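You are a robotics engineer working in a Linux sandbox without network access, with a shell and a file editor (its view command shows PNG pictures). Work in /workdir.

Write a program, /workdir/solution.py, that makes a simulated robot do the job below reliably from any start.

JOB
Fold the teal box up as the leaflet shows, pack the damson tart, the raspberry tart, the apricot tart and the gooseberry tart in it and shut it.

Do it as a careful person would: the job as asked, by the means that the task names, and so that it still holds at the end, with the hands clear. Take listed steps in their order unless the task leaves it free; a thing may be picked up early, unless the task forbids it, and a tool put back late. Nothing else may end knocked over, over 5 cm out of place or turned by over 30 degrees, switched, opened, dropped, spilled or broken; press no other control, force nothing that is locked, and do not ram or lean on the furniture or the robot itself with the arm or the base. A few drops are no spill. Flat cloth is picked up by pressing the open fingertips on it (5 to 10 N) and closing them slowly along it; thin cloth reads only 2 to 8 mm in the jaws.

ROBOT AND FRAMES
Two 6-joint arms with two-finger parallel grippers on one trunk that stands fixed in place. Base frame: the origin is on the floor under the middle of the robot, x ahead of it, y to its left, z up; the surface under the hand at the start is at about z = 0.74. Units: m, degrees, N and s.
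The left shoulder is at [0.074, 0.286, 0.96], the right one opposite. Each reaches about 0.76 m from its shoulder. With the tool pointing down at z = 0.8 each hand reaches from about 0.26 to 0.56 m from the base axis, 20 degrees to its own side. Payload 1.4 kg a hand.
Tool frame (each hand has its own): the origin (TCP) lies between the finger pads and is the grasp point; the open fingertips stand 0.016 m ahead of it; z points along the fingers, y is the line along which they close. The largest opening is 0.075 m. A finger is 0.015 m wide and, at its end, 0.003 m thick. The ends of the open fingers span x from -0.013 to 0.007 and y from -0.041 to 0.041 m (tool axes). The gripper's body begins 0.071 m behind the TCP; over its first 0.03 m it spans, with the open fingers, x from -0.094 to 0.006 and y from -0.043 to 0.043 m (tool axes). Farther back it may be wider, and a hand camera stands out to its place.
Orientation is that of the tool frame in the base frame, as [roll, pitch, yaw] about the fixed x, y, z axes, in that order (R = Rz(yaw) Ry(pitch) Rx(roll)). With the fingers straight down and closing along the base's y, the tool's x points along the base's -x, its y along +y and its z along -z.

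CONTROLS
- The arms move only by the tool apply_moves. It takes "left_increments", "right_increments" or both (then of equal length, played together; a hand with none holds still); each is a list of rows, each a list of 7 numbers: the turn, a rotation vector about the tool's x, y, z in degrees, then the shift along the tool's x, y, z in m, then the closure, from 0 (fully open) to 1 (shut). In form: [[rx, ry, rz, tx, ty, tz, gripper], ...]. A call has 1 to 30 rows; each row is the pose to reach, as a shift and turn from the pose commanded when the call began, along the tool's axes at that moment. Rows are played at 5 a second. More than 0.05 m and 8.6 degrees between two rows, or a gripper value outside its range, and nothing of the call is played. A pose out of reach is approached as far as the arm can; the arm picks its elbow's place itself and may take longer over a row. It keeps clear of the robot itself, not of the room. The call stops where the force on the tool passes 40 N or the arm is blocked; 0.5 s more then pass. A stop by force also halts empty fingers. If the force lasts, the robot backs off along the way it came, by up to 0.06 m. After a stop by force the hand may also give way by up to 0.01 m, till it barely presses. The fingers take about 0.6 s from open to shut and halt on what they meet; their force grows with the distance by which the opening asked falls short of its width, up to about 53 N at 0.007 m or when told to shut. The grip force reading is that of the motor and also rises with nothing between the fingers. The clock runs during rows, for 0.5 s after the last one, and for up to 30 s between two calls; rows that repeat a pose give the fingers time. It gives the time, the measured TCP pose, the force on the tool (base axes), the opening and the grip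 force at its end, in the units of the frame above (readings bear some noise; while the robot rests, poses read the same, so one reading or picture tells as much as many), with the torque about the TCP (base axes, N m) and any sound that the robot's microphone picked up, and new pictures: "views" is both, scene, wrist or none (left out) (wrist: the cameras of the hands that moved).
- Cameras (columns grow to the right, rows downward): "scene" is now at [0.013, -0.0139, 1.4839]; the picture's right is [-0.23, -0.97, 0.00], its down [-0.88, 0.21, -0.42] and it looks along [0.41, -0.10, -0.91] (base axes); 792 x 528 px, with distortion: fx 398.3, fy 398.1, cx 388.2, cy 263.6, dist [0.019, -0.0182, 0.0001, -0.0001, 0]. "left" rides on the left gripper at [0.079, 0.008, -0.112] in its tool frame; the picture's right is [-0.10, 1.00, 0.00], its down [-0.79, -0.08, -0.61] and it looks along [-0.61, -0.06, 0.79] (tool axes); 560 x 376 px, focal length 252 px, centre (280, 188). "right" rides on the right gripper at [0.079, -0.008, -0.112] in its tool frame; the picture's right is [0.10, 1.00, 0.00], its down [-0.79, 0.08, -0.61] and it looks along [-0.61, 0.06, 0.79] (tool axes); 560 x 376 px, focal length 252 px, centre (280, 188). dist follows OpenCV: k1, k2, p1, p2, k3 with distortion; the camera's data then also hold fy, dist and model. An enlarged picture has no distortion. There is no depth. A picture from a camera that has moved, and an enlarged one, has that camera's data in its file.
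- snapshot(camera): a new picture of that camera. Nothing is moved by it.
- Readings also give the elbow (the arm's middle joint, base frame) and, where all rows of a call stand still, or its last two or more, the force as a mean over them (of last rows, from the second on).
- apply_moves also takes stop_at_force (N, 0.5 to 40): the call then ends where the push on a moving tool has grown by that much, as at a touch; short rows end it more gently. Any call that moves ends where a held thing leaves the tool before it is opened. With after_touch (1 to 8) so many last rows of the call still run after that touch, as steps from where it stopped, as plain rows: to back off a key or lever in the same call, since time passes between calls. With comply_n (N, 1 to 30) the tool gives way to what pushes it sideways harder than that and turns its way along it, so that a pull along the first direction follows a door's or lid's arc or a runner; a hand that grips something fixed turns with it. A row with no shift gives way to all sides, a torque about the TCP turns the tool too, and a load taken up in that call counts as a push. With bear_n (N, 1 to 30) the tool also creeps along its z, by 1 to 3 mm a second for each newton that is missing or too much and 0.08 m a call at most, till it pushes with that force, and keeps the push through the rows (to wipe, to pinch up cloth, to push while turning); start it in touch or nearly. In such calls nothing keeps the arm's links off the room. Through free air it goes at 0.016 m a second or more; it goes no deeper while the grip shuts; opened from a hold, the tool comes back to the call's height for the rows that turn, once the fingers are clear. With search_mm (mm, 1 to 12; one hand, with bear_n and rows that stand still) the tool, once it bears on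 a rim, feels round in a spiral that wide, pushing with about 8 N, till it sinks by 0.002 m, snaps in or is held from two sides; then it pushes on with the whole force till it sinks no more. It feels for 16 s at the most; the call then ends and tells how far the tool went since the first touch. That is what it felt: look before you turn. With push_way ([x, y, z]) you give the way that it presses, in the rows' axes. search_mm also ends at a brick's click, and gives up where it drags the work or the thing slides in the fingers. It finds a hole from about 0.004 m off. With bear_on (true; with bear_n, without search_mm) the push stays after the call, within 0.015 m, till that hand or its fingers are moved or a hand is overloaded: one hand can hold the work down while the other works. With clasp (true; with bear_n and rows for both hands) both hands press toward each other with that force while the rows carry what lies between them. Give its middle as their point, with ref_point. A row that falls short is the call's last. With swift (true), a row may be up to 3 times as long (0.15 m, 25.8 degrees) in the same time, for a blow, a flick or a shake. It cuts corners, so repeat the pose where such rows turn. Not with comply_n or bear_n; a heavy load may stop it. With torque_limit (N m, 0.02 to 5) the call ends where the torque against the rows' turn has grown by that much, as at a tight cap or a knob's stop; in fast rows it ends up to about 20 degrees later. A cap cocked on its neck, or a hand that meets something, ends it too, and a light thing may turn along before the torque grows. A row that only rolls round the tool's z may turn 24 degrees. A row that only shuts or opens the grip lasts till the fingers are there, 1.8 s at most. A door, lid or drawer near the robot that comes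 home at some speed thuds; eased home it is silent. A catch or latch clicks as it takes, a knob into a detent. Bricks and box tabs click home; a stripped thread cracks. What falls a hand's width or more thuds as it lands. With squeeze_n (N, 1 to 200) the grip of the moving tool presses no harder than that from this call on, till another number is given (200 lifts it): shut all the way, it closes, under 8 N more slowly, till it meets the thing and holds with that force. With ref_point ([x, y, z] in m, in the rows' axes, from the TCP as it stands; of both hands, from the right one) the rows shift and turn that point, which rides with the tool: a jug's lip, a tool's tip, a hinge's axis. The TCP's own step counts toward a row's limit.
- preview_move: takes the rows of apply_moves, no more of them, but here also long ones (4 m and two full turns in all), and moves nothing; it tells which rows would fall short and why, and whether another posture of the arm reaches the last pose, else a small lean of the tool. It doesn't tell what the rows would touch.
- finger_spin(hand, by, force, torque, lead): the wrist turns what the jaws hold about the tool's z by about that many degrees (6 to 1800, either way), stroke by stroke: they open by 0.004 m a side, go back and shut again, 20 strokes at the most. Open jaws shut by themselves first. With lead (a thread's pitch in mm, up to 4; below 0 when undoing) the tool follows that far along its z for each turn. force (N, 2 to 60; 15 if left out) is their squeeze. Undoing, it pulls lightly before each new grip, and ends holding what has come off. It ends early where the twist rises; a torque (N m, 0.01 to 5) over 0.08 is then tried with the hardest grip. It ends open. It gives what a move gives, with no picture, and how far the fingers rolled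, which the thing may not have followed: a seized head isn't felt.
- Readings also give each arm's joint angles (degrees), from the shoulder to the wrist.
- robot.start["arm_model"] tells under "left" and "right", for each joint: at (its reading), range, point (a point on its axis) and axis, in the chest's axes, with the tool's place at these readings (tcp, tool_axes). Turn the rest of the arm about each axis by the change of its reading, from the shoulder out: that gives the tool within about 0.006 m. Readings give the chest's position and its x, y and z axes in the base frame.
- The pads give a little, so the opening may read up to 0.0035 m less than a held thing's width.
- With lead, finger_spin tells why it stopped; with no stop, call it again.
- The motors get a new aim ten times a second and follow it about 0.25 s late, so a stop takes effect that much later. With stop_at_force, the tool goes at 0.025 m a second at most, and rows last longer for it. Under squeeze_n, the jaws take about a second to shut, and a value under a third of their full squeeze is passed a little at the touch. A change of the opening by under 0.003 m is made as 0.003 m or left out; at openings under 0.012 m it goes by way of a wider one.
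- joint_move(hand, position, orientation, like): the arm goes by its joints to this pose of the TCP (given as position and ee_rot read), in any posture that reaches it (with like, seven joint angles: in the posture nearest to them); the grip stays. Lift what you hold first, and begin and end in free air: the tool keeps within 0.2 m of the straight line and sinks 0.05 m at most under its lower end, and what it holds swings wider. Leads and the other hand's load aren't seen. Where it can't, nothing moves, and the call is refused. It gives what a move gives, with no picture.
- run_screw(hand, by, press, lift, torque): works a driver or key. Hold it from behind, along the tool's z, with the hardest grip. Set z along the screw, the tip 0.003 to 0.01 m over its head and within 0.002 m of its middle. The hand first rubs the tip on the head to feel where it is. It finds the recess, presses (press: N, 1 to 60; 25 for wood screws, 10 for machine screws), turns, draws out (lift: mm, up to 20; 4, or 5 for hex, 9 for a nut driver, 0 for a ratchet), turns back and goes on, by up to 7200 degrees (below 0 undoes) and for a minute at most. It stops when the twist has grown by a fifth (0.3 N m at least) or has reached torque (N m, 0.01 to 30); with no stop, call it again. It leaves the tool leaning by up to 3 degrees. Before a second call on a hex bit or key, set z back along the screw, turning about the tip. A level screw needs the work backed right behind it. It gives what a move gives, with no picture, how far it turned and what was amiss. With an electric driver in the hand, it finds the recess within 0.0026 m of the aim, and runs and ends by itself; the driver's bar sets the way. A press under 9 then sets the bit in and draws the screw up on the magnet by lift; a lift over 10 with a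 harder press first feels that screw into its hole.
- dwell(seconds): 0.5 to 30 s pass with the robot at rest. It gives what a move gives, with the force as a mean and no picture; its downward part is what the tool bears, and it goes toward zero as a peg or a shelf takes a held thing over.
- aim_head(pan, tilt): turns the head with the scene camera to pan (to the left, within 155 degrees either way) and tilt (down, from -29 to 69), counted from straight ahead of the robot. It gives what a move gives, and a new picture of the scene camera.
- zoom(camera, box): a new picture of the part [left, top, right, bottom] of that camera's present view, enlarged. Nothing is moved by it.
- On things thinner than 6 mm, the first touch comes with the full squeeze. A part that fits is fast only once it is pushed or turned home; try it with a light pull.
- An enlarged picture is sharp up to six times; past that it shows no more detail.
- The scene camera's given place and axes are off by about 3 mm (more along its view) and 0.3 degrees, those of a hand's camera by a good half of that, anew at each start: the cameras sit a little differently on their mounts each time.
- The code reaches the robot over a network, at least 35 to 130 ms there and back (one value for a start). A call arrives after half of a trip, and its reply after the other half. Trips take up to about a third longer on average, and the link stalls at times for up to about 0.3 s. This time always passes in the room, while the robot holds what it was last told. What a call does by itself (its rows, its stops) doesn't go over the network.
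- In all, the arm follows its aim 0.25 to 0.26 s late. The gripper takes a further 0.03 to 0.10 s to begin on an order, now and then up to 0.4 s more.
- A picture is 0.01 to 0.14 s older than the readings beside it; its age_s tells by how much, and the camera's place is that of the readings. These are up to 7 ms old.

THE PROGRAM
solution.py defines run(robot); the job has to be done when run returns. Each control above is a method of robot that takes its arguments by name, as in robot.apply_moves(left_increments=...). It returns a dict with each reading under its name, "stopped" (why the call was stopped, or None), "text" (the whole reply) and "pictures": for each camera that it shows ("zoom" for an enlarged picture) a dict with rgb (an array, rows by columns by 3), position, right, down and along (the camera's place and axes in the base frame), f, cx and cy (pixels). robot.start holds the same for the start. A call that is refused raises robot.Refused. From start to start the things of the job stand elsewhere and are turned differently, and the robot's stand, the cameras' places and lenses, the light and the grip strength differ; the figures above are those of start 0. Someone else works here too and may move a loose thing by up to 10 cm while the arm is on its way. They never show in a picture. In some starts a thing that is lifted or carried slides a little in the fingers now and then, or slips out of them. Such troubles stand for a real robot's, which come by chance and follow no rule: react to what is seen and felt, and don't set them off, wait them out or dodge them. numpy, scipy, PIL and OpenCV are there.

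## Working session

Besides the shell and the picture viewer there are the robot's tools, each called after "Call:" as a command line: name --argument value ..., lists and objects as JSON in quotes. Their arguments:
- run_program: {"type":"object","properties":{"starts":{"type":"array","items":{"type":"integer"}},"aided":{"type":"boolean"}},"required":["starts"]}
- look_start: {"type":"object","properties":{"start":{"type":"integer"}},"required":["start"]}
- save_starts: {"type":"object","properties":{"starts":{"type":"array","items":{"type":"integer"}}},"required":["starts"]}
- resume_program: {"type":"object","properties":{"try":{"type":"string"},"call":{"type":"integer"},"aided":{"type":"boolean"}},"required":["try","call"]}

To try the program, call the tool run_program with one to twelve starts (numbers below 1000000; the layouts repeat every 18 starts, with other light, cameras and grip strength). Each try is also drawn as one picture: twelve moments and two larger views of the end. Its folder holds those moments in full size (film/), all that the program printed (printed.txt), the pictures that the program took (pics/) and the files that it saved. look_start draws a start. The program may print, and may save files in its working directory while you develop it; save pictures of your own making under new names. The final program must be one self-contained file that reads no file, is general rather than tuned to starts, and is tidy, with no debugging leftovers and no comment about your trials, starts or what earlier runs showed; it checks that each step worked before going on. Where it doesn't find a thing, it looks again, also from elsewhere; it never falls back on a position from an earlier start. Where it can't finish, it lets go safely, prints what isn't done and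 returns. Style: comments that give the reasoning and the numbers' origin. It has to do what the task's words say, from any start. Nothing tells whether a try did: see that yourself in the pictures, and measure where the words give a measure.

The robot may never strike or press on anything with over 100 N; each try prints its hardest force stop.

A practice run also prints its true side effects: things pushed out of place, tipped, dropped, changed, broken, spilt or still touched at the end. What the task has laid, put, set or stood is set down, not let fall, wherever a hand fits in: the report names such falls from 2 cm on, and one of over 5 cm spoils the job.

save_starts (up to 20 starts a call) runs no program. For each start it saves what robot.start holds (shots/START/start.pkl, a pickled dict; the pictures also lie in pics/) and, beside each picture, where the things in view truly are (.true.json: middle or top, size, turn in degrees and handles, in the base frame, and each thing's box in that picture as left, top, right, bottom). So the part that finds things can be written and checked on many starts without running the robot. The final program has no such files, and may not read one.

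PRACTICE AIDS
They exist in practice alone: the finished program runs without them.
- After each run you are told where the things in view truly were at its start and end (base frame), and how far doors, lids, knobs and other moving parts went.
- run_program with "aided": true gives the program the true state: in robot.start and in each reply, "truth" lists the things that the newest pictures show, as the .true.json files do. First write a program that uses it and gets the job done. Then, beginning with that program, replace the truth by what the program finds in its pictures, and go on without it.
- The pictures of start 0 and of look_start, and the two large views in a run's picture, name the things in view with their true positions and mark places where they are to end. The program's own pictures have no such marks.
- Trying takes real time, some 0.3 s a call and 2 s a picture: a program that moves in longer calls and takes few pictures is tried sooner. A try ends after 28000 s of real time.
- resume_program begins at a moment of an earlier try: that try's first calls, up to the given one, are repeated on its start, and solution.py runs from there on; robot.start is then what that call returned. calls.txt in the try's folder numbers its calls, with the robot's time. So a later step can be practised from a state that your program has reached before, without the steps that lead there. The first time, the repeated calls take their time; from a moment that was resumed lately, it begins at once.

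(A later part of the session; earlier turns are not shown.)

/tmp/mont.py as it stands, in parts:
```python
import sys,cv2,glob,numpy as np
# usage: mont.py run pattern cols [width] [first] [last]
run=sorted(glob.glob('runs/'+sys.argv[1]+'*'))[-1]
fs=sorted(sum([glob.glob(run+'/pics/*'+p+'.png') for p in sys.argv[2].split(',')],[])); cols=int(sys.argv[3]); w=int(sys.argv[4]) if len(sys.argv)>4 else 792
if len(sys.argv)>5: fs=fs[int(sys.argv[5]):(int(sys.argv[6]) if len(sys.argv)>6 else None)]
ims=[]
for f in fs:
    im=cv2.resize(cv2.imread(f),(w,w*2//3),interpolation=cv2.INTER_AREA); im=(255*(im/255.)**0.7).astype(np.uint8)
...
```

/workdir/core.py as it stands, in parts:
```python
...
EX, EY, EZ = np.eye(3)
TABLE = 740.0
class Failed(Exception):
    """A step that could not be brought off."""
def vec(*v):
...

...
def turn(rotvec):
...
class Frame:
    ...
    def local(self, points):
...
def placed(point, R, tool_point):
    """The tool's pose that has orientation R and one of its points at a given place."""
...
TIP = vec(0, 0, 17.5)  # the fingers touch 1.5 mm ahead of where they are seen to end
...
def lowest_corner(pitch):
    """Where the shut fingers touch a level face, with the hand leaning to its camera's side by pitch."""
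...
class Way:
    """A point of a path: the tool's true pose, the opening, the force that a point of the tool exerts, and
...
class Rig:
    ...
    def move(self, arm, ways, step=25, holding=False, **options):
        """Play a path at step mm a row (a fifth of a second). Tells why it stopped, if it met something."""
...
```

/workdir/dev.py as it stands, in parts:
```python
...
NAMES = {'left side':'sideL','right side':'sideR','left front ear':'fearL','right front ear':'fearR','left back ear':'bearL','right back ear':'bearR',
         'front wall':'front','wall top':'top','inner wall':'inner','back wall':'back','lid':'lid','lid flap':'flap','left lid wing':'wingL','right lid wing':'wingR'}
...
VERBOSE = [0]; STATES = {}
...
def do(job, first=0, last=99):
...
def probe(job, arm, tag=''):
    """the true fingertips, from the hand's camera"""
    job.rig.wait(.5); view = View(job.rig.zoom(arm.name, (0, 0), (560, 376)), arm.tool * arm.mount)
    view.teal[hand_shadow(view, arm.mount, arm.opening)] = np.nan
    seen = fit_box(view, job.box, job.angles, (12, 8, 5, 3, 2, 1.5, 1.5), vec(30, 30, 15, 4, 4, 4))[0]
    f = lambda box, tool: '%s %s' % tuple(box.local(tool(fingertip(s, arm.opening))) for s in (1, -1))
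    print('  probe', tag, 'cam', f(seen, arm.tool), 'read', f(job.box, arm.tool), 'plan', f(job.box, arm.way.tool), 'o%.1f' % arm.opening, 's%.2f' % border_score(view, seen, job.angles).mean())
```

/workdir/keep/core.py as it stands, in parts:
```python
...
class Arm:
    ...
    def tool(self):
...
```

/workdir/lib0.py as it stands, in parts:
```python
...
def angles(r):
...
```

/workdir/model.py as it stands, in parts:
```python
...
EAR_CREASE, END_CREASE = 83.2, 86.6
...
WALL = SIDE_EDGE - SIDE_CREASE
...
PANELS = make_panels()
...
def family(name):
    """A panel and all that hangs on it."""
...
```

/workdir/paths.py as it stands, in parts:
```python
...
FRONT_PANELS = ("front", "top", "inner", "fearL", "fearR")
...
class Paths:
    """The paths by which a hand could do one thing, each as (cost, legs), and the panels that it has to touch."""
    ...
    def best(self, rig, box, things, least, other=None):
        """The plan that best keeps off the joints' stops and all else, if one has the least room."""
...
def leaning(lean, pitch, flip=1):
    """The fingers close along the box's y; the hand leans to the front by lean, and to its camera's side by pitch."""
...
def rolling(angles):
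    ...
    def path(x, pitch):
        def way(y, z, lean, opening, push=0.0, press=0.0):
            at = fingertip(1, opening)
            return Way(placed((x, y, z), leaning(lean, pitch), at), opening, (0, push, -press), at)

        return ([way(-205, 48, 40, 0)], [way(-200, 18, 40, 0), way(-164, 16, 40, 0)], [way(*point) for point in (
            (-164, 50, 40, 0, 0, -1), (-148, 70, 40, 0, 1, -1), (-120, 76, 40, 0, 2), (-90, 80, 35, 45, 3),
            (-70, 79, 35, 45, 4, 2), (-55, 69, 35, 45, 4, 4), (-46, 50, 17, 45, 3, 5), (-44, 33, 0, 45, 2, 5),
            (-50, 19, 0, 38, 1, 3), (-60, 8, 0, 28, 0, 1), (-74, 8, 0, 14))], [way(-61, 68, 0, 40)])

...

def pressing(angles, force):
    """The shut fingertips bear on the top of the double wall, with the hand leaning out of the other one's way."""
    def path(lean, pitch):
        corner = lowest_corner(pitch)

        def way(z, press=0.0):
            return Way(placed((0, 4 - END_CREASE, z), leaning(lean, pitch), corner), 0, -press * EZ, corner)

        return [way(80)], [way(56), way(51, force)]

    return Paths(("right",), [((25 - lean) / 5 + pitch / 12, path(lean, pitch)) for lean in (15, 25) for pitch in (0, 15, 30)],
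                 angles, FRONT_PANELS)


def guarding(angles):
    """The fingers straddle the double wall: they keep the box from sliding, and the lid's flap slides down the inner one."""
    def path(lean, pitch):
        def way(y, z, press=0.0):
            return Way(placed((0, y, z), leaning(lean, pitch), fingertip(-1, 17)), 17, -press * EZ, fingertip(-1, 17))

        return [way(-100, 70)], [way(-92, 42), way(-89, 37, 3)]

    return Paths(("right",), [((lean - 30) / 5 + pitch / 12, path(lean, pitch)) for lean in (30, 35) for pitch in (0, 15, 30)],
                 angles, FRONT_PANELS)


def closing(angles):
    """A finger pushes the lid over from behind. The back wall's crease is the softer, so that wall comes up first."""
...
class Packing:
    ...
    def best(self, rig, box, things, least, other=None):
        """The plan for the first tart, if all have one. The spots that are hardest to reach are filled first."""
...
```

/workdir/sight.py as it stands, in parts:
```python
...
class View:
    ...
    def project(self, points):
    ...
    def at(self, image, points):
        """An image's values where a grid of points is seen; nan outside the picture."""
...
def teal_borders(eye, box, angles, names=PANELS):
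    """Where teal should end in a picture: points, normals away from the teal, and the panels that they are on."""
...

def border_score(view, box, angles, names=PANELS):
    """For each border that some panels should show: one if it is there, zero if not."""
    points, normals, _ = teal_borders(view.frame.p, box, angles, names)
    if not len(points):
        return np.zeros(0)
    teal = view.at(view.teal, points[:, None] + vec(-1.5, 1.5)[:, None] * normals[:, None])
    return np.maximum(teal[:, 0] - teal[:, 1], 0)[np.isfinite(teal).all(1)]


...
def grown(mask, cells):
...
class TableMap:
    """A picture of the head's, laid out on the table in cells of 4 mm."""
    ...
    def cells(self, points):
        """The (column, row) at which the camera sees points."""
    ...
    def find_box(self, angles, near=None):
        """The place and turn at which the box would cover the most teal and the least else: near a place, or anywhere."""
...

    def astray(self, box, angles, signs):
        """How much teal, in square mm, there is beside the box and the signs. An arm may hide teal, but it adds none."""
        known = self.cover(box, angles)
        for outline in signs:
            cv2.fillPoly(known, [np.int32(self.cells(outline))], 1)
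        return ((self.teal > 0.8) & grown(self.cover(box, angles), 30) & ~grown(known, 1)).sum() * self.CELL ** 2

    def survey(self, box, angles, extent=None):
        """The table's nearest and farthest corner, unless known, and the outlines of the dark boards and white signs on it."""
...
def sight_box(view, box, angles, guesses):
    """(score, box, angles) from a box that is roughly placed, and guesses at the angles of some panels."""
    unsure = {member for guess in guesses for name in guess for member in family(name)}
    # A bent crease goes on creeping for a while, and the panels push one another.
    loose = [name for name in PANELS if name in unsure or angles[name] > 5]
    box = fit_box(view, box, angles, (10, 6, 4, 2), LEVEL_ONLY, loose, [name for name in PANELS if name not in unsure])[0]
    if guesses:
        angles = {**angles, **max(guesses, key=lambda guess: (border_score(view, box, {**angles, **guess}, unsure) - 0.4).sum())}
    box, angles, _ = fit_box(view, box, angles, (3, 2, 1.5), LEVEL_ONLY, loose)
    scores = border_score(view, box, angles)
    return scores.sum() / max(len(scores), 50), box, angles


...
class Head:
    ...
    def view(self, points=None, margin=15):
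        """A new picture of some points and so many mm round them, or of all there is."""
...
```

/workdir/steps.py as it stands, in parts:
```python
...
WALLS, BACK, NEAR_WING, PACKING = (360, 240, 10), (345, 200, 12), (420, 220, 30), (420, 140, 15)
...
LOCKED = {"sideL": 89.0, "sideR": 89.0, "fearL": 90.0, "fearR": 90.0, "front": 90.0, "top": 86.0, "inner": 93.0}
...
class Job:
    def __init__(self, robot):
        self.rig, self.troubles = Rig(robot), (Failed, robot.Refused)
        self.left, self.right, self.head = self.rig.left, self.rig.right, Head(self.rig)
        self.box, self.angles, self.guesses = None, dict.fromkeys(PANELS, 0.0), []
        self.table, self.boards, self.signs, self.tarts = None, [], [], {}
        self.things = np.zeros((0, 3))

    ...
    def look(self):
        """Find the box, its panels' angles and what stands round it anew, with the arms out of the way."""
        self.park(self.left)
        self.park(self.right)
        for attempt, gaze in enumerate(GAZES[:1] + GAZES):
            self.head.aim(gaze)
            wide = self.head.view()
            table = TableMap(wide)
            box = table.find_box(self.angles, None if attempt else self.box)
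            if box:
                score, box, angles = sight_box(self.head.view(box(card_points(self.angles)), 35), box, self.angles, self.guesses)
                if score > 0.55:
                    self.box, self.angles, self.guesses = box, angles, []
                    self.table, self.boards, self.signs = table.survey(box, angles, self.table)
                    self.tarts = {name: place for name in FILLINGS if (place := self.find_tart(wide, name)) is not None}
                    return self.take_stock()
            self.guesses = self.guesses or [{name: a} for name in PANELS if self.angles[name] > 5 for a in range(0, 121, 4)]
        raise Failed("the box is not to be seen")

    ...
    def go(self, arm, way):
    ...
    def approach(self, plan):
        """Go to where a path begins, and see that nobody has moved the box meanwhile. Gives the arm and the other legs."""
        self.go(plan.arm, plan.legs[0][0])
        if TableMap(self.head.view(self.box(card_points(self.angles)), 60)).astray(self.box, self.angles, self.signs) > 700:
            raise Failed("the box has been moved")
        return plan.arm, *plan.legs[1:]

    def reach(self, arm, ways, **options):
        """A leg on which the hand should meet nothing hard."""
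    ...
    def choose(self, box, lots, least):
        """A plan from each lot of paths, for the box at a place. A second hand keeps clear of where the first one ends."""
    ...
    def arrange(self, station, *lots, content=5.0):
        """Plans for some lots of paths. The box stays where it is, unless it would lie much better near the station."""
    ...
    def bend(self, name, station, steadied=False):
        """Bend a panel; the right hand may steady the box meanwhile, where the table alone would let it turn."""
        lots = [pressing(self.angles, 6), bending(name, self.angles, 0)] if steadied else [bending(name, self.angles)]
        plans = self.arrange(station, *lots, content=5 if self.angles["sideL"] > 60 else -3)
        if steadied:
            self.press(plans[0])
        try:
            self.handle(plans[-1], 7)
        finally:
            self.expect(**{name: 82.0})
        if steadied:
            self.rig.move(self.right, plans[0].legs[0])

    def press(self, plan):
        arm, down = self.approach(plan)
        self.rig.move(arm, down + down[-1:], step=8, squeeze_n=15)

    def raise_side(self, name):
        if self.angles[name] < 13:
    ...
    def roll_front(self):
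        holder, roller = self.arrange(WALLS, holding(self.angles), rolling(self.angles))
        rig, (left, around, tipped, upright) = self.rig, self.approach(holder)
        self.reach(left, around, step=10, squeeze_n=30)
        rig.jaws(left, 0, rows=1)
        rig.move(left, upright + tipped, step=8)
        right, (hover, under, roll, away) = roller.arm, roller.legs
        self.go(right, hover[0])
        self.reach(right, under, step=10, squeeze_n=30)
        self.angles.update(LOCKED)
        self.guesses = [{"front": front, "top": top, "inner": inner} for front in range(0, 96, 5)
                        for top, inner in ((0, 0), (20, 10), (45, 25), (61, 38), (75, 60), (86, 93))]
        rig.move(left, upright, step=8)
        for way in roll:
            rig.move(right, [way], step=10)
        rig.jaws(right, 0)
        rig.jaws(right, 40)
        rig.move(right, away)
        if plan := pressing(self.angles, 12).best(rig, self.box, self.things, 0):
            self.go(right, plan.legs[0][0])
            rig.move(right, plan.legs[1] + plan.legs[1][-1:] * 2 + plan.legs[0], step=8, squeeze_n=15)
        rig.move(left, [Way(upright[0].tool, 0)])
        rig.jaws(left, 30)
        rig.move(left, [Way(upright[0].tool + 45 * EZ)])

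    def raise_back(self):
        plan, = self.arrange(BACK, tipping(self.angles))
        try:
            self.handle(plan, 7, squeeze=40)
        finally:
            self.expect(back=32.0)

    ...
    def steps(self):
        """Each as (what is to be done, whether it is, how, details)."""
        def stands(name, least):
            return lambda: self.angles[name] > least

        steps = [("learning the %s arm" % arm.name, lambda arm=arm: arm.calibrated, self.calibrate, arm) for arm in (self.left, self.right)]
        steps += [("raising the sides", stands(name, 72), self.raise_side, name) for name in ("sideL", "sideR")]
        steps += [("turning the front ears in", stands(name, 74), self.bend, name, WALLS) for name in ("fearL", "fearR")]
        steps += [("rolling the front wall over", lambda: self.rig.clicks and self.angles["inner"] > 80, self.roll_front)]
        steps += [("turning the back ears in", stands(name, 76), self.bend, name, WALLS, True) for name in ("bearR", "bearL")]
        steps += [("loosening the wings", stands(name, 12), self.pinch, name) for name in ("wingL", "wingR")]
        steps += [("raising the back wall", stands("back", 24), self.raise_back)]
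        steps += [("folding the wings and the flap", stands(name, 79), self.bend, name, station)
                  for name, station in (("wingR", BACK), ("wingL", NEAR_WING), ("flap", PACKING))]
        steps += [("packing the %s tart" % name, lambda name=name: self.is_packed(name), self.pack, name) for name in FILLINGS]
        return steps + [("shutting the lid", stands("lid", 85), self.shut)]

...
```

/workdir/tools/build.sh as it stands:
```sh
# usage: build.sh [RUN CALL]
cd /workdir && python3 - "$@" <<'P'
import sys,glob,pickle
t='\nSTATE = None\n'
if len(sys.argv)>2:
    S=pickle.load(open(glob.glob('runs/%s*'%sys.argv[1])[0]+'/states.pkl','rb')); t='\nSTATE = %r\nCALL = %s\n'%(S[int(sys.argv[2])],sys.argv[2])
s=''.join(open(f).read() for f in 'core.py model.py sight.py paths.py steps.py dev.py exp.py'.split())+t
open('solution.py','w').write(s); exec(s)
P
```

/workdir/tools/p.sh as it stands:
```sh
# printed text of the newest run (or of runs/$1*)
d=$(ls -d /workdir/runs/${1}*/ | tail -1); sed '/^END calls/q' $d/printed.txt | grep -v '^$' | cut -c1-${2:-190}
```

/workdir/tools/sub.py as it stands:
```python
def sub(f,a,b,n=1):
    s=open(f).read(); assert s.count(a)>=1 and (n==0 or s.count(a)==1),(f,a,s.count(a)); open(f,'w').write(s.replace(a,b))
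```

View /tmp/a.png

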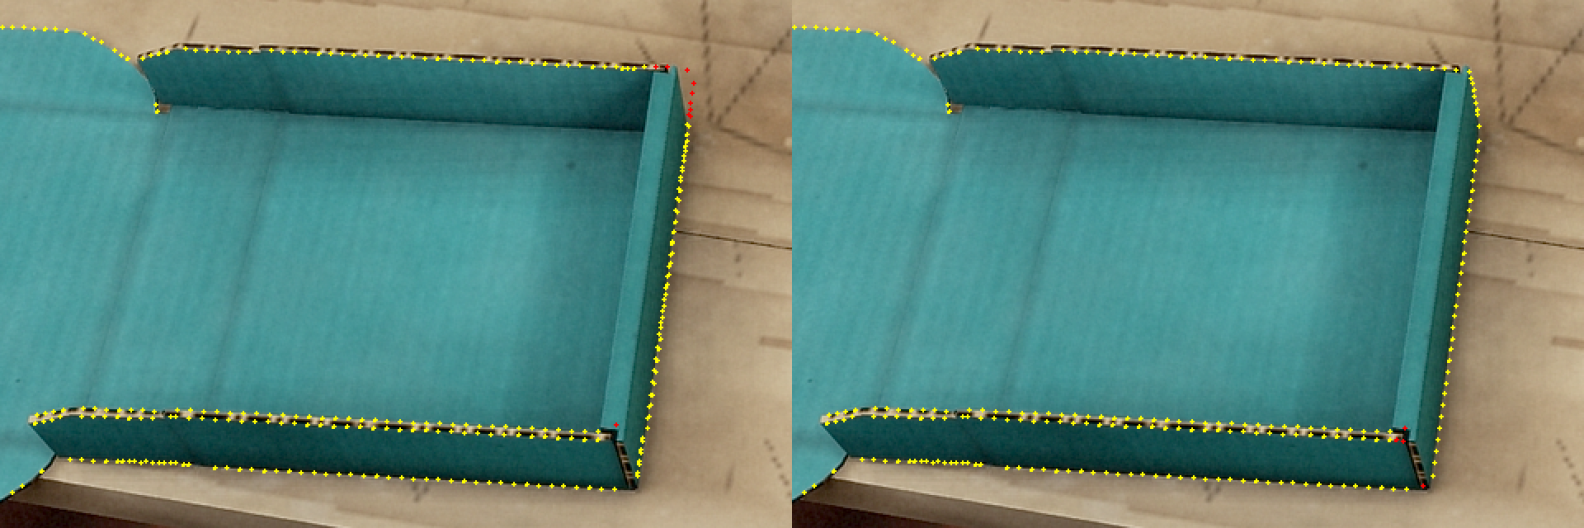

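Call:
resume_program --try "063_start25" --call 363 --aided true

```text
start 25: the program ran to its end; ended at 787 s after 24 calls; force stops 0; side effects: none; picture: runs/064_start25/film.png
truly, at the start (base frame, m): teal box middle [0.488, 0.114, 0.741], turned -16.0 degrees; damson tart middle [0.429, -0.376, 0.761], turned 12.0 degrees; teal box inside top [0.489, 0.116, 0.743], turned -16.0 degrees; raspberry tart middle [0.511, -0.358, 0.761], turned 35.0 degrees; apricot tart middle [0.41, -0.288, 0.761], turned 58.0 degrees; gooseberry tart middle [0.492, -0.27, 0.761], turned 81.0 degrees; teal box left front ear middle [0.356, 0.035, 0.741], turned to -0.0 degrees (shut 90.0, open 0.0); teal box left side middle [0.387, 0.143, 0.741], turned to 0.0 degrees (shut 90.0, open 0.0); teal box wall top middle [0.45, -0.019, 0.741], turned to -0.0 degrees (shut 90.0, open 0.0); teal box front wall middle [0.458, 0.008, 0.741], turned to -0.0 degrees (shut 90.0, open 0.0); teal box inner wall middle [0.443, -0.045, 0.741], turned to 0.0 degrees (shut 90.0, open 0.0); teal box left back ear middle [0.417, 0.249, 0.741], turned to 0.0 degrees (shut 90.0, open 0.0); teal box right front ear middle [0.559, -0.023, 0.741], turned to -0.0 degrees (shut 90.0, open 0.0); teal box back wall middle [0.518, 0.221, 0.741], turned to -0.0 degrees (shut 90.0, open 0.0); teal box right side middle [0.59, 0.085, 0.741], turned to 0.0 degrees (shut 90.0, open 0.0); cooling board middle [0.46, -0.323, 0.746], turned 12.0 degrees
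truly, at the end (base frame, m): teal box middle [0.376, 0.267, 0.742], turned 6.0 degrees; damson tart middle [0.429, -0.376, 0.761], turned 12.0 degrees; teal box inside top [0.376, 0.269, 0.743], turned 6.0 degrees; raspberry tart middle [0.511, -0.358, 0.761], turned 35.0 degrees; apricot tart middle [0.41, -0.288, 0.761], turned 58.0 degrees; gooseberry tart middle [0.492, -0.27, 0.761], turned 81.0 degrees; teal box left lid wing middle [0.257, 0.475, 0.742], turned to 0.2 degrees (shut 90.0, open 0.0); teal box lid flap middle [0.341, 0.582, 0.742], turned to 0.0 degrees (shut 90.0, open 0.0); teal box lid middle [0.352, 0.482, 0.741], turned to 0.0 degrees (shut 90.0, open 0.0); teal box left back ear middle [0.283, 0.368, 0.765], turned to -0.8 degrees (shut 90.0, open 0.0); teal box right lid wing middle [0.447, 0.496, 0.742], turned to 0.2 degrees (shut 90.0, open 0.0); teal box back wall middle [0.364, 0.377, 0.741], turned to -0.0 degrees (shut 90.0, open 0.0)
truly, parts that move: teal box left front ear turns from 90 (shut) to 0 (open) degrees: -0 at the start, -0 to 99.6 on the way, 89.6 at the end; teal box left side turns from 90 (shut) to 0 (open) degrees: 0 at the start, 0 to 90.5 on the way, 90.1 at the end; teal box wall top turns from 90 (shut) to 0 (open) degrees: -0 at the start, -0 to 97.4 on the way, 77.1 at the end; teal box front wall turns from 90 (shut) to 0 (open) degrees: -0 at the start, -0 to 90.9 on the way, 89.6 at the end; teal box inner wall turns from 90 (shut) to 0 (open) degrees: 0 at the start, 0 to 107.8 on the way, 101.9 at the end; teal box left back ear turns from 90 (shut) to 0 (open) degrees: 0 at the start, -0.8 to 0 on the way, -0.8 at the end; teal box right front ear turns from 90 (shut) to 0 (open) degrees: -0 at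 the start, -0 to 105.7 on the way, 89.7 at the end; teal box back wall turns from 90 (shut) to 0 (open) degrees: -0 at the start, -0 to 1.6 on the way, -0 at the end

























































































































































































































































































































































































































































































































































































































































































































































































































































































































































































































































































































































































































































































































































































































































































































































































































































































































































































































































































































































































































































































































































































































































































































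















































































































#369 t753 s0.98 box 371 268 7 err -5.2 1.4 0.3 front=90 top=86 inner=93 sideR=89 fearR=90 sideL=90 fearL=90
#387 t786 s0.98 box 371 268 7 err -5.3 1.4 0.3
```

```bash
cd /workdir && sh tools/p.sh
```

```text
#369 t753 s0.98 box 371 268 7 err -5.2 1.4 0.3 front=90 top=86 inner=93 sideR=89 fearR=90 sideL=90 fearL=90
    main:r at [ -6.  -96.3  34.1] e [ -6.  -13.7 -16.9] F [-1.  1.  1.] o0.0 g30 top=77 inner=102 
8 
       wall top=77 front wall=90 inner wall=102 left front ear=90 left side=90 right side=88
    main:r at [  -9.8 -108.4   19.6] e [ -9.8 -25.8 -31.4] F [ 6.  5. -1.] o0.0 g29  
14 
       front wall=90 wall top=77 inner wall=102 left front ear=90 left side=90 right side=88
    main:r at [ -15.  -118.7    7.3] e [-15.  -36.1 -43.7] F [-3. -3. -0.] o0.0 g30  
20 
       front wall=90 inner wall=102 wall top=77 left front ear=90 left side=90 right side=88
    main:r at [ -18.2 -127.7   -0.9] e [-18.2 -45.1 -51.9] F [-3. -4.  4.] o0.0 g29  
26 
       front wall=90 inner wall=102 wall top=77 left front ear=90 left side=90 right side=88
    main:r at [ -18.3 -129.2   -2.9] e [-18.3 -46.6 -53.9] F [-2. -3. 12.] o0.0 g29  
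32 
       front wall=90 inner wall=102 wall top=77 left front ear=90 left side=90 right side=88
    main:r at [  0.  -83.7  77.3] e [ 0.  -1.1 -2.7] F [-7. -7. -0.] o0.0 g30  
#387 t786 s0.98 box 371 268 7 err -5.3 1.4 0.3
END calls 387 real 30s
```

```bash
cd /workdir
python3 - <<'E'
exec(open('tools/sub.py').read())
s=open('paths.py').read(); a=s.index('def pressing('); b=s.index('def guarding(')
s=s[:a]+'''def pressing(angles, force, hands, leans):
    """The shut fingertips bear on the top of the double wall, lying across it so as not to miss it.

    They touch before they press: the aim for a force lies to the side, too, where the hand leans.
    """
    def path(lean, pitch, quarter):
        corner = lowest_corner(-lean * quarter)

        def way(z, press=0.0):
            return Way(placed((0, 3.5 - END_CREASE, z), leaning(lean, pitch) @ turn(quarter * EZ), corner), 0, -press * EZ, corner)

        return [way(80)], [way(56), way(49), way(49), way(51, force)]

    return Paths(hands, [(2 * rank + pitch / 12, path(lean, pitch, quarter)) for rank, lean in enumerate(leans)
                         for pitch in (0, 15, 30) for quarter in (-90, 90)], angles, FRONT_PANELS)


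'''+s[b:]; open('paths.py','w').write(s)
sub('paths.py','(-50, 19, 0, 38, 1, 3), (-60, 8, 0, 28, 0, 1), (-74, 8, 0, 14))','(-50, 17, 0, 38, 1, 3), (-60, 5, 0, 28, 0, 1), (-74, 5, 0, 14))')
sub('steps.py','pressing(self.angles, 6), bending','pressing(self.angles, 6, ("right",), (25, 15)), bending')
sub('steps.py','''        if plan := pressing(self.angles, 12).best(rig, self.box, self.things, 0):
            self.go(right, plan.legs[0][0])
            rig.move(right, plan.legs[1] + plan.legs[1][-1:] * 2 + plan.legs[0], step=8, squeeze_n=15)
''','')
sub('steps.py','''        self.guesses = [{"front": front, "top": top, "inner": inner} for front in range(0, 96, 5)
                        for top, inner in ((0, 0), (20, 10), (45, 25), (61, 38), (75, 60), (86, 93))]
''','''        # Unless the tabs hold it, the wall springs back to 70 degrees or less.
        self.guesses = [LOCKED] + [{**self.angles, "front": front, "top": top, "inner": inner} for front in range(0, 71, 5)
                                   for top, inner in ((0, 0), (20, 10), (45, 25), (50, 42), (60, 38), (55, 55))]
        self.angles.update(LOCKED)
''')
sub('steps.py','''        self.angles.update(LOCKED)
        # Unless''','''        # Unless''')
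sub('steps.py','''[LOCKED] + [{**self.angles, "front": front,''','''[LOCKED] + [{**before, "front": front,''')
sub('steps.py','''        # Unless the tabs''','''        before = {name: self.angles[name] for name in LOCKED}
        # Unless the tabs''')
sub('steps.py','''    def raise_back(self):''','''    def lock_front(self):
        """Roll the front wall over the ears; once it stays there, press its tabs home."""
        if self.angles["front"] < 80:
            return self.roll_front()
        plan, = self.arrange(WALLS, pressing(self.angles, 28, ("left",), (0,)), content=0)
        self.press(plan)
        self.rig.move(plan.arm, plan.legs[1][1::-1] + plan.legs[0], step=8)

    def raise_back(self):''')
sub('steps.py','''            self.rig.move(self.right, plans[0].legs[0])
''','''            self.ease_off(plans[0])
''')
sub('steps.py','''        self.rig.move(plan.arm, plan.legs[1][1::-1] + plan.legs[0], step=8)
''','''        self.ease_off(plan)
''')
sub('steps.py','''        self.rig.move(arm, down + down[-1:], step=8, squeeze_n=15)

    def raise_side''','''        self.rig.move(arm, down + down[-1:], step=6, squeeze_n=15)
        if arm.tool(TIP)[2] < TABLE + WALL - 5:
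            raise Failed("the fingers slid off the wall")

    def ease_off(self, plan):
        self.rig.move(plan.arm, plan.legs[1][1::-1] + plan.legs[0], step=8)

    def raise_side''')
sub('steps.py','lambda: self.rig.clicks and self.angles["inner"] > 80, self.roll_front)','lambda: self.rig.clicks and self.angles["front"] > 80, self.lock_front)')
sub('sight.py','''    """For each border that some panels should show: one if it is there, zero if not."""
    points, normals, _ = teal_borders(view.frame.p, box, angles, names)
    if not len(points):
        return np.zeros(0)
    teal = view.at(view.teal, points[:, None] + vec(-1.5, 1.5)[:, None] * normals[:, None])
    return np.maximum(teal[:, 0] - teal[:, 1], 0)[np.isfinite(teal).all(1)]
''','''    """Of the borders that some panels should show: the length of those that are there, and of those that are not."""
    points, normals, _ = teal_borders(view.frame.p, box, angles, names)
    if not len(points):
        return vec(0, 0)
    teal = view.at(view.teal, points[:, None] + vec(-1.5, 1.5)[:, None] * normals[:, None])
    there = np.maximum(teal[:, 0] - teal[:, 1], 0)
    # Points that crowd in the picture share the length.
    marks = np.c_[view.project(points) * view.frame.local(box.p)[2] / view.f, 5 * normals]
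    lengths = 16 / cKDTree(marks).query_ball_point(marks, 8, return_length=True)
    return np.nansum([lengths * there, lengths * (1 - there)], 1)
''')
sub('sight.py','''(border_score(view, box, {**angles, **guess}, unsure) - 0.4).sum())}''','''border_score(view, box, {**angles, **guess}) @ (1, -1))}''')
sub('sight.py','''def border_score(view, box, angles, names=PANELS):
    """Of the borders that some panels should show''','''def border_score(view, box, angles):
    """Of the borders that the box should show''')
sub('sight.py','''    points, normals, _ = teal_borders(view.frame.p, box, angles, names)
    if not len(points):
        return vec(0, 0)
''','''    points, normals, _ = teal_borders(view.frame.p, box, angles)
''')
sub('sight.py','''    scores = border_score(view, box, angles)
    return scores.sum() / max(len(scores), 50), box, angles''','''    found, missed = border_score(view, box, angles)
    return found / max(found + missed, 250), box, angles''')
sub('dev.py',"'s%.2f' % border_score(view, seen, job.angles).mean()","border_score(view, seen, job.angles)")
sub('sight.py','''    def astray(self, box, angles, signs):
        """How much teal, in square mm, there is beside the box and the signs. An arm may hide teal, but it adds none."""
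        known = self.cover(box, angles)
        for outline in signs:
            cv2.fillPoly(known, [np.int32(self.cells(outline))], 1)
        return ((self.teal > 0.8) & grown(self.cover(box, angles), 30) & ~grown(known, 1)).sum() * self.CELL ** 2
''','''    def astray(self, box, angles, before):
        """How much teal, in square mm, there is near the box where an earlier map had none. An arm hides teal, but adds none."""
        cover = self.cover(box, angles)
        return ((self.teal > 0.8) & grown(cover, 30) & ~grown(cover | (before.teal > 0.2), 1)).sum() * self.CELL ** 2
''')
sub('steps.py','astray(self.box, self.angles, self.signs) > 700','astray(self.box, self.angles, self.map) > 500')
sub('steps.py','''            table = TableMap(wide)
            box = table.find_box(''','''            self.map = TableMap(wide)
            box = self.map.find_box(''')
sub('steps.py','= table.survey(','= self.map.survey(')
sub('steps.py','self.things = np.zeros((0, 3))','self.map, self.things = None, np.zeros((0, 3))')
E
cat > exp.py <<'E'
def main(job):
    job.look(); VERBOSE[0]=1; do(job,6,7); VERBOSE[0]=0; do(job,7)
E
sh tools/build.sh 064 387
```

```text
(no output)
```

Call:
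resume_program --try "064_start25" --call 387 --aided true

```text
start 25: the program ran to its end; ended at 1705 s after 356 calls; force stops 0; side effects: none; picture: runs/065_start25/film.png
truly, at the start (base frame, m): teal box middle [0.488, 0.114, 0.741], turned -16.0 degrees; damson tart middle [0.429, -0.376, 0.761], turned 12.0 degrees; teal box inside top [0.489, 0.116, 0.743], turned -16.0 degrees; raspberry tart middle [0.511, -0.358, 0.761], turned 35.0 degrees; apricot tart middle [0.41, -0.288, 0.761], turned 58.0 degrees; gooseberry tart middle [0.492, -0.27, 0.761], turned 81.0 degrees; teal box left front ear middle [0.356, 0.035, 0.741], turned to -0.0 degrees (shut 90.0, open 0.0); teal box left side middle [0.387, 0.143, 0.741], turned to 0.0 degrees (shut 90.0, open 0.0); teal box wall top middle [0.45, -0.019, 0.741], turned to -0.0 degrees (shut 90.0, open 0.0); teal box front wall middle [0.458, 0.008, 0.741], turned to -0.0 degrees (shut 90.0, open 0.0); teal box inner wall middle [0.443, -0.045, 0.741], turned to 0.0 degrees (shut 90.0, open 0.0); teal box left back ear middle [0.417, 0.249, 0.741], turned to 0.0 degrees (shut 90.0, open 0.0); teal box right front ear middle [0.559, -0.023, 0.741], turned to -0.0 degrees (shut 90.0, open 0.0); teal box back wall middle [0.518, 0.221, 0.741], turned to -0.0 degrees (shut 90.0, open 0.0); teal box right side middle [0.59, 0.085, 0.741], turned to 0.0 degrees (shut 90.0, open 0.0); cooling board middle [0.46, -0.323, 0.746], turned 12.0 degrees
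truly, at the end (base frame, m): teal box middle [0.418, 0.118, 0.741], turned 15.0 degrees; damson tart middle [0.444, 0.158, 0.752], turned 13.0 degrees; teal box inside top [0.418, 0.119, 0.743], turned 15.0 degrees; raspberry tart middle [0.375, 0.14, 0.752], turned 50.0 degrees; apricot tart middle [0.462, 0.092, 0.752], turned 44.0 degrees; gooseberry tart middle [0.394, 0.072, 0.752], turned -172.0 degrees; teal box lid flap middle [0.371, 0.299, 0.932], turned to 51.4 degrees (shut 90.0, open 0.0); teal box left lid wing middle [0.306, 0.24, 0.851], turned to 87.7 degrees (shut 90.0, open 0.0); teal box lid middle [0.377, 0.274, 0.841], turned to 33.2 degrees (shut 90.0, open 0.0)
truly, parts that move: teal box left front ear turns from 90 (shut) to 0 (open) degrees: -0 at the start, -0 to 90 on the way, 89.6 at the end; teal box left side turns from 90 (shut) to 0 (open) degrees: 0 at the start, 0 to 90.5 on the way, 89.7 at the end; teal box wall top turns from 90 (shut) to 0 (open) degrees: -0 at the start, -0 to 89.5 on the way, 85.9 at the end; teal box front wall turns from 90 (shut) to 0 (open) degrees: -0 at the start, -0 to 90.5 on the way, 89.4 at the end; teal box inner wall turns from 90 (shut) to 0 (open) degrees: 0 at the start, 0 to 101.9 on the way, 93.2 at the end; teal box left back ear turns from 90 (shut) to 0 (open) degrees: 0 at the start, -1 to 147.4 on the way, 87.1 at the end; teal box right front ear turns from 90 (shut) to 0 (open) degrees: -0 at the start, -0 to -0 on the way, -0 at the end; teal box back wall turns from 90 (shut) to 0 (open) degrees: -0 at the start, -0.6 to 90.5 on the way, 31.7 at the end




















































































































































































































































































































































































































































































































































































































































































































































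



























































































































































































































































































































































































































































































































































































































































































































































































































































































































































































































































































































































































































































































































































































































































































































































































































































































































































































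   poor sight 0.20
FAILED the box is not to be seen
```

```bash
cd /workdir && sh tools/p.sh
```

```text
#393 t790 s0.97 box 371 268 7 err -5.3 1.4 0.3 front=90 top=87 inner=93 sideR=89 fearR=90 sideL=90 fearL=90
== rolling the front wall over
  lock_front l8.0 0s
    press:l at [ -4.8 -78.   44.2] e [-4.8  5.1 -6.8] F [ 1. -1. 26.] o0.0 g26 top=90 inner=90 CLICK
    ease_off:l at [ -0.4 -84.   79.3] e [-0.4 -0.9 -0.7] F [-4.  2. -1.] o0.0 g26  
#403 t813 s0.98 box 371 268 7 err -4.9 1.5 0.4 clicks 2
== turning the back ears in
  shift to 450 200 25
#418 t850 s0.97 box 452 201 25 err -5.5 1.4 0.2
  bend r5.7 l4.5 52s
#440 t912 s0.95 box 452 201 26 err -4.9 1.7 0.4 bearR=86
== turning the back ears in
  shift to 370 220 0
#455 t941 s0.97 box 372 221 0 err -4.6 1.1 0.4
  bend r8.0 l0.8 48s
#478 t1008 s0.97 box 373 221 0 err -5.2 1.1 0.3 bearL=88(87)
== loosening the wings
  pinch l8.0 0s
#490 t1035 s0.98 box 374 220 -0 err -4.8 0.9 0.4 wingL=16(16)
== loosening the wings
  pinch l8.0 0s
#502 t1063 s0.98 box 374 219 0 err -4.6 1.3 0.4 wingR=15
== raising the back wall
  raise_back l4.2 0s
#518 t1109 s0.98 box 376 219 1 err -4.8 3.2 0.2 back=29
== folding the wings and the flap
  shift to 335 280 2
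#533 t1142 s0.96 box 338 279 2 err -5.0 1.1 0.1 wingR=18(16)
  bend l-1.2 36s
#547 t1183 s0.96 box 345 279 2 err -5.1 1.2 0.1 top=90 back=25(28) wingR=86(87)
== folding the wings and the flap
  shift to 500 140 40
#562 t1236 s0.95 box 500 139 40
  bend l1.9 109s
#578 t1302 s0.95 box 501 138 40 wingL=86
== folding the wings and the flap
  shift to 420 140 15
#593 t1334 s0.96 box 423 140 15 err -5.4 3.8 0.1
  bend l6.3 47s
   STOP #600 row 1 (left hand): the arm was blocked
#607 t1366 s0.96 box 424 134 15 err -5.4 3.6 0.2 flap=77(77)
  bend l8.0 0s
#621 t1406 s0.95 box 422 132 15 err -4.9 4.0 0.3 flap=87(87)
== packing the damson tart
  pack r0.4 1s
#637 t1446 s0.96 box 422 132 15 err -4.9 4.0 0.3 damson off [-5.1  1.8  0. ]
== packing the raspberry tart
  pack r0.9 1s
#653 t1485 s0.94 box 422 132 15 err -4.8 4.0 0.3 damson off [-5.1  1.8  0. ] raspberry off [-5.1  1.1  0. ]
== packing the apricot tart
  pack r0.9 0s
#668 t1521 s0.95 box 422 132 15 err -4.8 4.0 0.3 top=94 damson off [-5.1  1.8  0. ] raspberry off [-5.1  1.1  0. ] apricot off [-5.1  1.4  0. ]
== packing the gooseberry tart
  pack r1.8 0s
#683 t1557 s0.94 box 422 132 15 err -4.8 4.0 0.3 damson off [-5.1  1.8  0. ] raspberry off [-5.1  1.1  0. ] apricot off [-5.1  1.4  0. ] gooseberry off [-4.8  1.4  0. ]
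== shutting the lid
  shift to 410 120 15
#698 t1588 s0.89 box 413 122 15 err -5.2 4.0 0.2 damson off [-5.1  1.4  0. ] raspberry off [-5.1  1.4  0. ] apricot off [-4.7  2.1  0. ] gooseberry off [-4.5  1.   0. ]
  shut r7.0 l8.0 48s
#716 t1640 s0.80 box 413 121 15 back=51 lid=49 damson off [-5.1  0.8  0. ] raspberry off [-4.1  0.8  0. ] apricot off [-5.1  1.7  0. ] gooseberry at [-33.9 -38.6]
  shut r6.8 l8.0 0s
   poor sight 0.12
   poor sight 0.20
   poor sight 0.19
   poor sight 0.20
FAILED the box is not to be seen
END calls 743 real 1435s
```

```bash
cd /workdir; python3 tools/mont.py 065 zoom 3 520 -15 -6; sed -n '699,743p' runs/065_start25/calls.txt | tr '\n' ';'
```

```text
699 1595.9 s apply_moves;700 1598.3 s apply_moves;701 1598.3 s zoom;702 1600.4 s apply_moves;703 1605.2 s apply_moves;704 1611.8 s apply_moves;705 1615.0 s apply_moves;706 1616.6 s apply_moves;707 1618.5 s apply_moves;708 1620.7 s apply_moves;709 1627.4 s apply_moves;710 1629.5 s apply_moves;711 1630.3 s joint_move;712 1636.9 s apply_moves;713 1639.1 s apply_moves;714 1639.8 s joint_move;715 1639.9 s zoom;716 1640.1 s zoom;717 1649.5 s apply_moves;718 1651.8 s apply_moves;719 1651.9 s zoom;720 1653.9 s apply_moves;721 1660.8 s apply_moves;722 1661.5 s apply_moves;723 1668.1 s apply_moves;724 1668.9 s apply_moves;725 1670.5 s apply_moves;726 1672.4 s apply_moves;727 1674.6 s apply_moves;728 1681.3 s apply_moves;729 1683.4 s apply_moves;730 1684.2 s joint_move;731 1690.8 s apply_moves;732 1693.0 s apply_moves;733 1693.8 s joint_move;734 1693.8 s zoom;735 1694.0 s zoom;736 1696.2 s zoom;737 1696.5 s zoom;738 1700.6 s aim_head;739 1700.7 s zoom;740 1701.0 s zoom;741 1705.0 s aim_head;742 1705.0 s zoom;743 1705.3 s zoom;
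```

View /tmp/a.png

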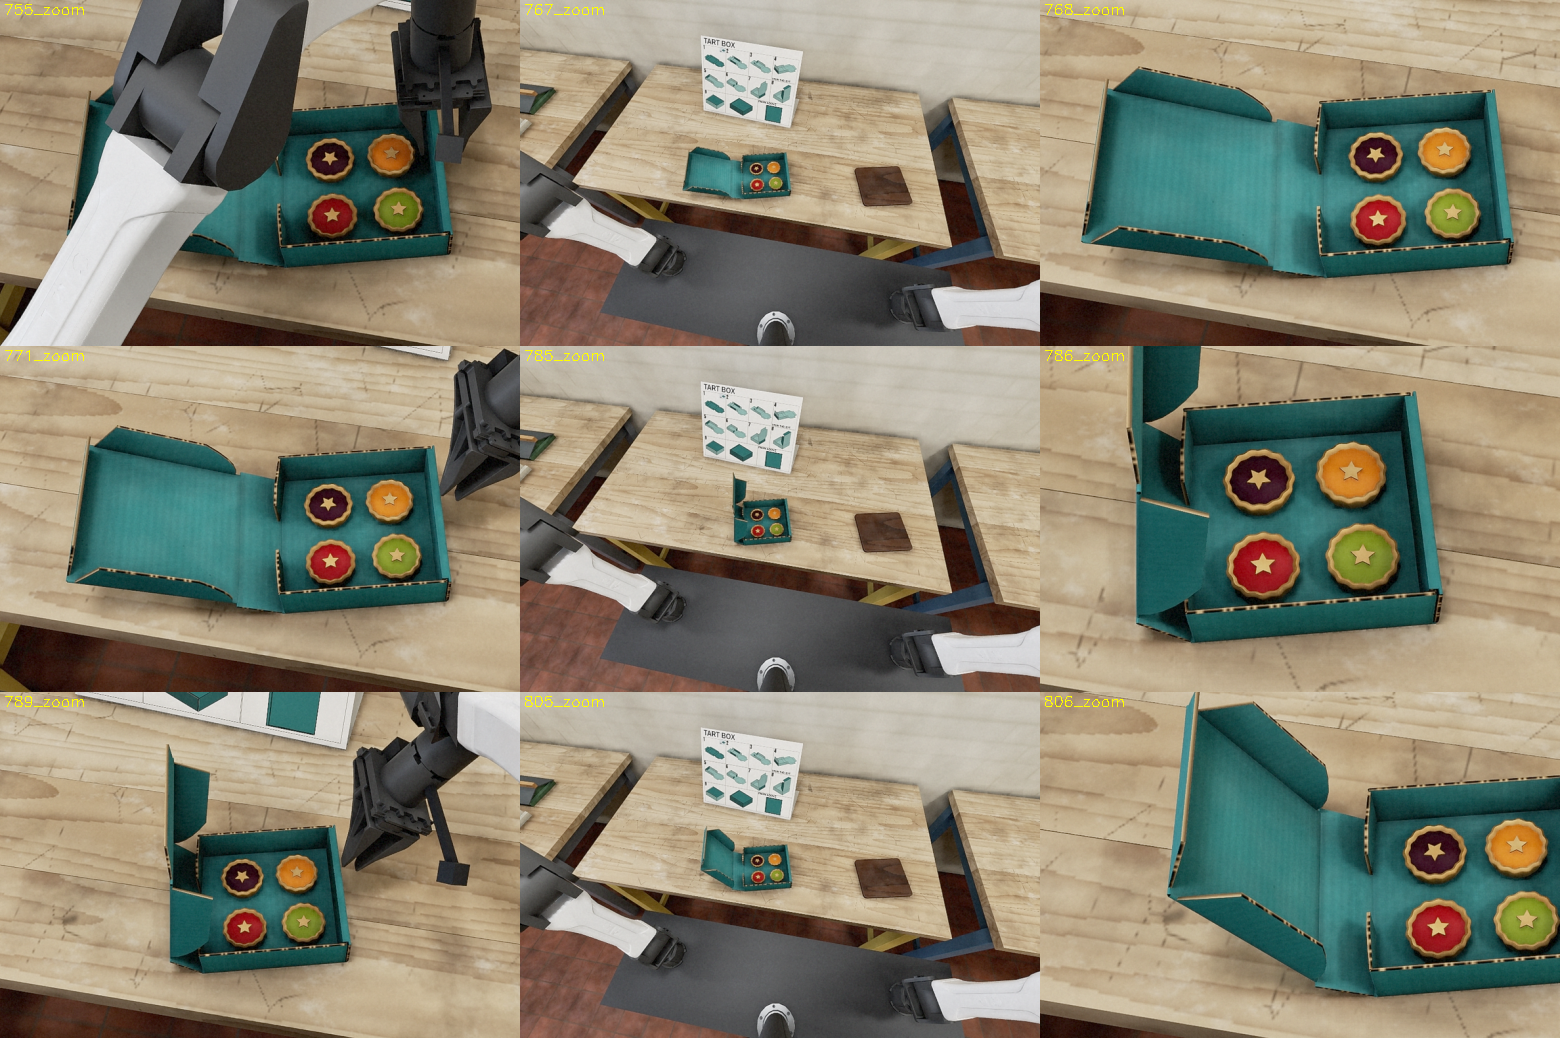

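```bash
cd /workdir && cat >> dev.py <<'E'
def snap(job, lo=(-90,-110,0), hi=(90,110,130)):
    job.head.view(job.box(np.array(list(itertools.product(*zip(lo, hi))), float)), 5)
    print('      ', ' '.join('%s=%.0f' % (NAMES[t['name'][9:]], t['now']) for t in job.rig.robot.truth if 'now' in t and NAMES[t['name'][9:]] in family('back')))
E
cat > exp.py <<'E'
def main(job):
    job.look(); VERBOSE[0]=1
    guard, closer = job.choose(job.box,[guarding(job.angles), closing(job.angles)],0)
    rig, (right, down) = job.rig, job.approach(guard)
    job.reach(right, down + down[-1:], step=8, squeeze_n=15); probe(job,right)
    left, (hover, push, home, away) = closer.arm, closer.legs
    print('R',job.box.R.T@down[0].tool.R[:,2],'L',job.box.R.T@push[-1].tool.R[:,2],job.box.R.T@push[-1].tool.R[:,0])
    job.go(left, hover[0])
    for i,w in enumerate(push):
        rig.move(left,[w],step=12)
        if i>2: snap(job)
E
sh tools/build.sh 065 698
```

```text
(no output)
```

Call:
resume_program --try "065_start25" --call 698 --aided true

```text
start 25: the program ran to its end; ended at 1627 s after 34 calls; force stops 0; side effects: sr box roll is still touched; sr box lid is still touched; sr box flap is still touched; picture: runs/066_start25/film.png
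truly, at the start (base frame, m): teal box middle [0.488, 0.114, 0.741], turned -16.0 degrees; damson tart middle [0.429, -0.376, 0.761], turned 12.0 degrees; teal box inside top [0.489, 0.116, 0.743], turned -16.0 degrees; raspberry tart middle [0.511, -0.358, 0.761], turned 35.0 degrees; apricot tart middle [0.41, -0.288, 0.761], turned 58.0 degrees; gooseberry tart middle [0.492, -0.27, 0.761], turned 81.0 degrees; teal box left front ear middle [0.356, 0.035, 0.741], turned to -0.0 degrees (shut 90.0, open 0.0); teal box left side middle [0.387, 0.143, 0.741], turned to 0.0 degrees (shut 90.0, open 0.0); teal box wall top middle [0.45, -0.019, 0.741], turned to -0.0 degrees (shut 90.0, open 0.0); teal box front wall middle [0.458, 0.008, 0.741], turned to -0.0 degrees (shut 90.0, open 0.0); teal box inner wall middle [0.443, -0.045, 0.741], turned to 0.0 degrees (shut 90.0, open 0.0); teal box left back ear middle [0.417, 0.249, 0.741], turned to 0.0 degrees (shut 90.0, open 0.0); teal box right front ear middle [0.559, -0.023, 0.741], turned to -0.0 degrees (shut 90.0, open 0.0); teal box back wall middle [0.518, 0.221, 0.741], turned to -0.0 degrees (shut 90.0, open 0.0); teal box right side middle [0.59, 0.085, 0.741], turned to 0.0 degrees (shut 90.0, open 0.0); cooling board middle [0.46, -0.323, 0.746], turned 12.0 degrees
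truly, at the end (base frame, m): teal box middle [0.416, 0.121, 0.741], turned 15.0 degrees; raspberry tart middle [0.374, 0.144, 0.752], turned 54.0 degrees; apricot tart middle [0.461, 0.096, 0.752], turned 44.0 degrees; gooseberry tart middle [0.392, 0.076, 0.752], turned -174.0 degrees; teal box wall top middle [0.437, 0.04, 0.79], turned to 85.7 degrees (shut 90.0, open 0.0); teal box lid middle [0.413, 0.133, 0.815], turned to 76.4 degrees (shut 90.0, open 0.0); teal box lid flap middle [0.435, 0.049, 0.823], turned to 79.0 degrees (shut 90.0, open 0.0); teal box front wall middle [0.438, 0.036, 0.766], turned to 89.4 degrees (shut 90.0, open 0.0); teal box inner wall middle [0.436, 0.043, 0.766], turned to 93.4 degrees (shut 90.0, open 0.0); teal box left front ear middle [0.386, 0.027, 0.766], turned to 89.6 degrees (shut 90.0, open 0.0); teal box right lid wing middle [0.491, 0.144, 0.798], turned to 87.4 degrees (shut 90.0, open 0.0); teal box left lid wing middle [0.34, 0.105, 0.798], turned to 87.7 degrees (shut 90.0, open 0.0); teal box back wall middle [0.394, 0.206, 0.766], turned to 85.4 degrees (shut 90.0, open 0.0); teal box right side middle [0.495, 0.141, 0.766], turned to 89.3 degrees (shut 90.0, open 0.0); teal box left side middle [0.337, 0.1, 0.766], turned to 89.8 degrees (shut 90.0, open 0.0); teal box left back ear middle [0.342, 0.188, 0.766], turned to 89.3 degrees (shut 90.0, open 0.0)
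truly, parts that move: teal box left front ear turns from 90 (shut) to 0 (open) degrees: -0 at the start, -0 to 90.1 on the way, 89.6 at the end; teal box left side turns from 90 (shut) to 0 (open) degrees: 0 at the start, 0 to 90.5 on the way, 89.8 at the end; teal box wall top turns from 90 (shut) to 0 (open) degrees: -0 at the start, -0 to 89.5 on the way, 85.7 at the end; teal box front wall turns from 90 (shut) to 0 (open) degrees: -0 at the start, -0 to 90.6 on the way, 89.4 at the end; teal box inner wall turns from 90 (shut) to 0 (open) degrees: 0 at the start, 0 to 94.9 on the way, 93.4 at the end; teal box left back ear turns from 90 (shut) to 0 (open) degrees: 0 at the start, -1 to 147.4 on the way, 89.3 at the end; teal box right front ear turns from 90 (shut) to 0 (open) degrees: -0 at the start, -0 to -0 on the way, -0 at the end; teal box back wall turns from 90 (shut) to 0 (open) degrees: -0 at the start, -0.6 to 90.5 on the way, 85.4 at the end















































































































































































































































































































































































































































































































































































































































































































































































































































































































































































































































































































































































































































































































































































































































































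









































































































































































































































































































































































































































































































































































































































































































































































































#704 t1593 s0.90 box 412 121 15 err -4.8 4.0 0.3 front=91 top=98 inner=96 back=26 flap=87(87) sideR=90 fearR=90 bearR=83 wingR=87 sideL=90 fearL=92 bearL=86 wingL=86(86) damson off [-5.4  1.1  0. ] raspberry off [-4.4  1.8  0. ] apricot off [-5.4  1.4  0. ] gooseberry off [-4.8  1.4  0. ] clicks 2
```

```bash
cd /workdir && sh tools/p.sh; python3 tools/mont.py 066 zoom 3 520 -9
```

```text
#704 t1593 s0.90 box 412 121 15 err -4.8 4.0 0.3 front=91 top=98 inner=96 back=26 flap=87(87) sideR=90 fearR=90 bearR=83 wingR=87 sideL=90 fearL=92 bearL=86 wingL=86(86) damson off [-5.4  1.
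    main:r at [ -1.  -91.   39.4] e [-1.  -2.   2.4] F [-7. -3. 10.] o16.6 g1 top=84 inner=95 back=29 sideR=89 
  probe  cam [  2.7 -82.8  49.7] [  2.7 -96.3  40. ] read [ -1.  -77.2  49.1] [ -1.1 -90.8  39.5] plan [  0.  -75.2  46.6] [  0.  -88.8  37.1] o16.6 [327.1 220.3]
R [ 0.   0.6 -0.8] L [ 0. -0. -1.] [-1. -0.  0.]
    main:l at [ -0.6 276.8 101. ] e [-0.6  0.2  0.1] F [ 5.  4. -1.] o0.0 g12  
    main:l at [  0.7 204.4 177.5] e [ 0.7  1.9 -2. ] F [ 6.  2. -1.] o0.0 g12 back=55 lid=3 
    main:l at [ -0.1 126.7 209.3] e [-0.1  0.5 -0.7] F [2. 2. 1.] o0.0 g12 back=77 lid=7 
    main:l at [ -1.2  75.3 188.5] e [-1.2  0.1 -0.8] F [-2.  2. -1.] o0.0 g12 back=88 
       flap=87 lid=7 wingR=87 wingL=86
    main:l at [ -0.1  49.8 173.8] e [-0.1  1.9 -0.2] F [-1.  1.  2.] o0.0 g12 back=26 lid=16 fearL=90 
       flap=87 lid=16 wingR=87 wingL=86
    main:l at [ -0.9  26.7 150.7] e [-0.9  1.4 -0.1] F [-4.  4. -2.] o0.0 g12 lid=30 
       lid=30 flap=87 wingR=87 wingL=86
    main:l at [ -0.6  12.5 127.8] e [-0.6 -0.2  1.9] F [-5.  5.  1.] o0.0 g13 lid=44 
       lid=44 flap=87 wingR=87 wingL=86
    main:l at [ -0.6   8.2 109.6] e [-0.6  1.   2.2] F [-5.  4.  1.] o0.0 g12 back=90 lid=53 wingL=88 
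       lid=53 flap=87 wingR=87 wingL=88 back=90
    main:l at [-0.8  5.9 91.3] e [-0.8  0.2  2. ] F [1. 2. 4.] o0.0 g13 lid=63 
       lid=63 flap=87 wingR=87 wingL=88 back=90
    main:l at [-0.  6. 79.] e [-0.   0.2  2.8] F [ 3. -3.  3.] o0.0 g12 lid=70 
       lid=70 flap=87 wingR=87 wingL=88 back=90
    main:l at [-0.7  5.5 77.3] e [-0.7  1.7  8.3] F [-1.  4. 13.] o0.0 g12  
       lid=71 flap=87 wingR=87 wingL=88 back=90
    main:l at [-1.4  8.7 74.6] e [-1.4  6.1 11.4] F [ 1.  5. 23.] o0.0 g12 front=89 top=86 inner=93 back=85 lid=76 flap=79 
       lid=76 flap=79 wingR=87 wingL=88 back=85
END calls 732 real 92s
```

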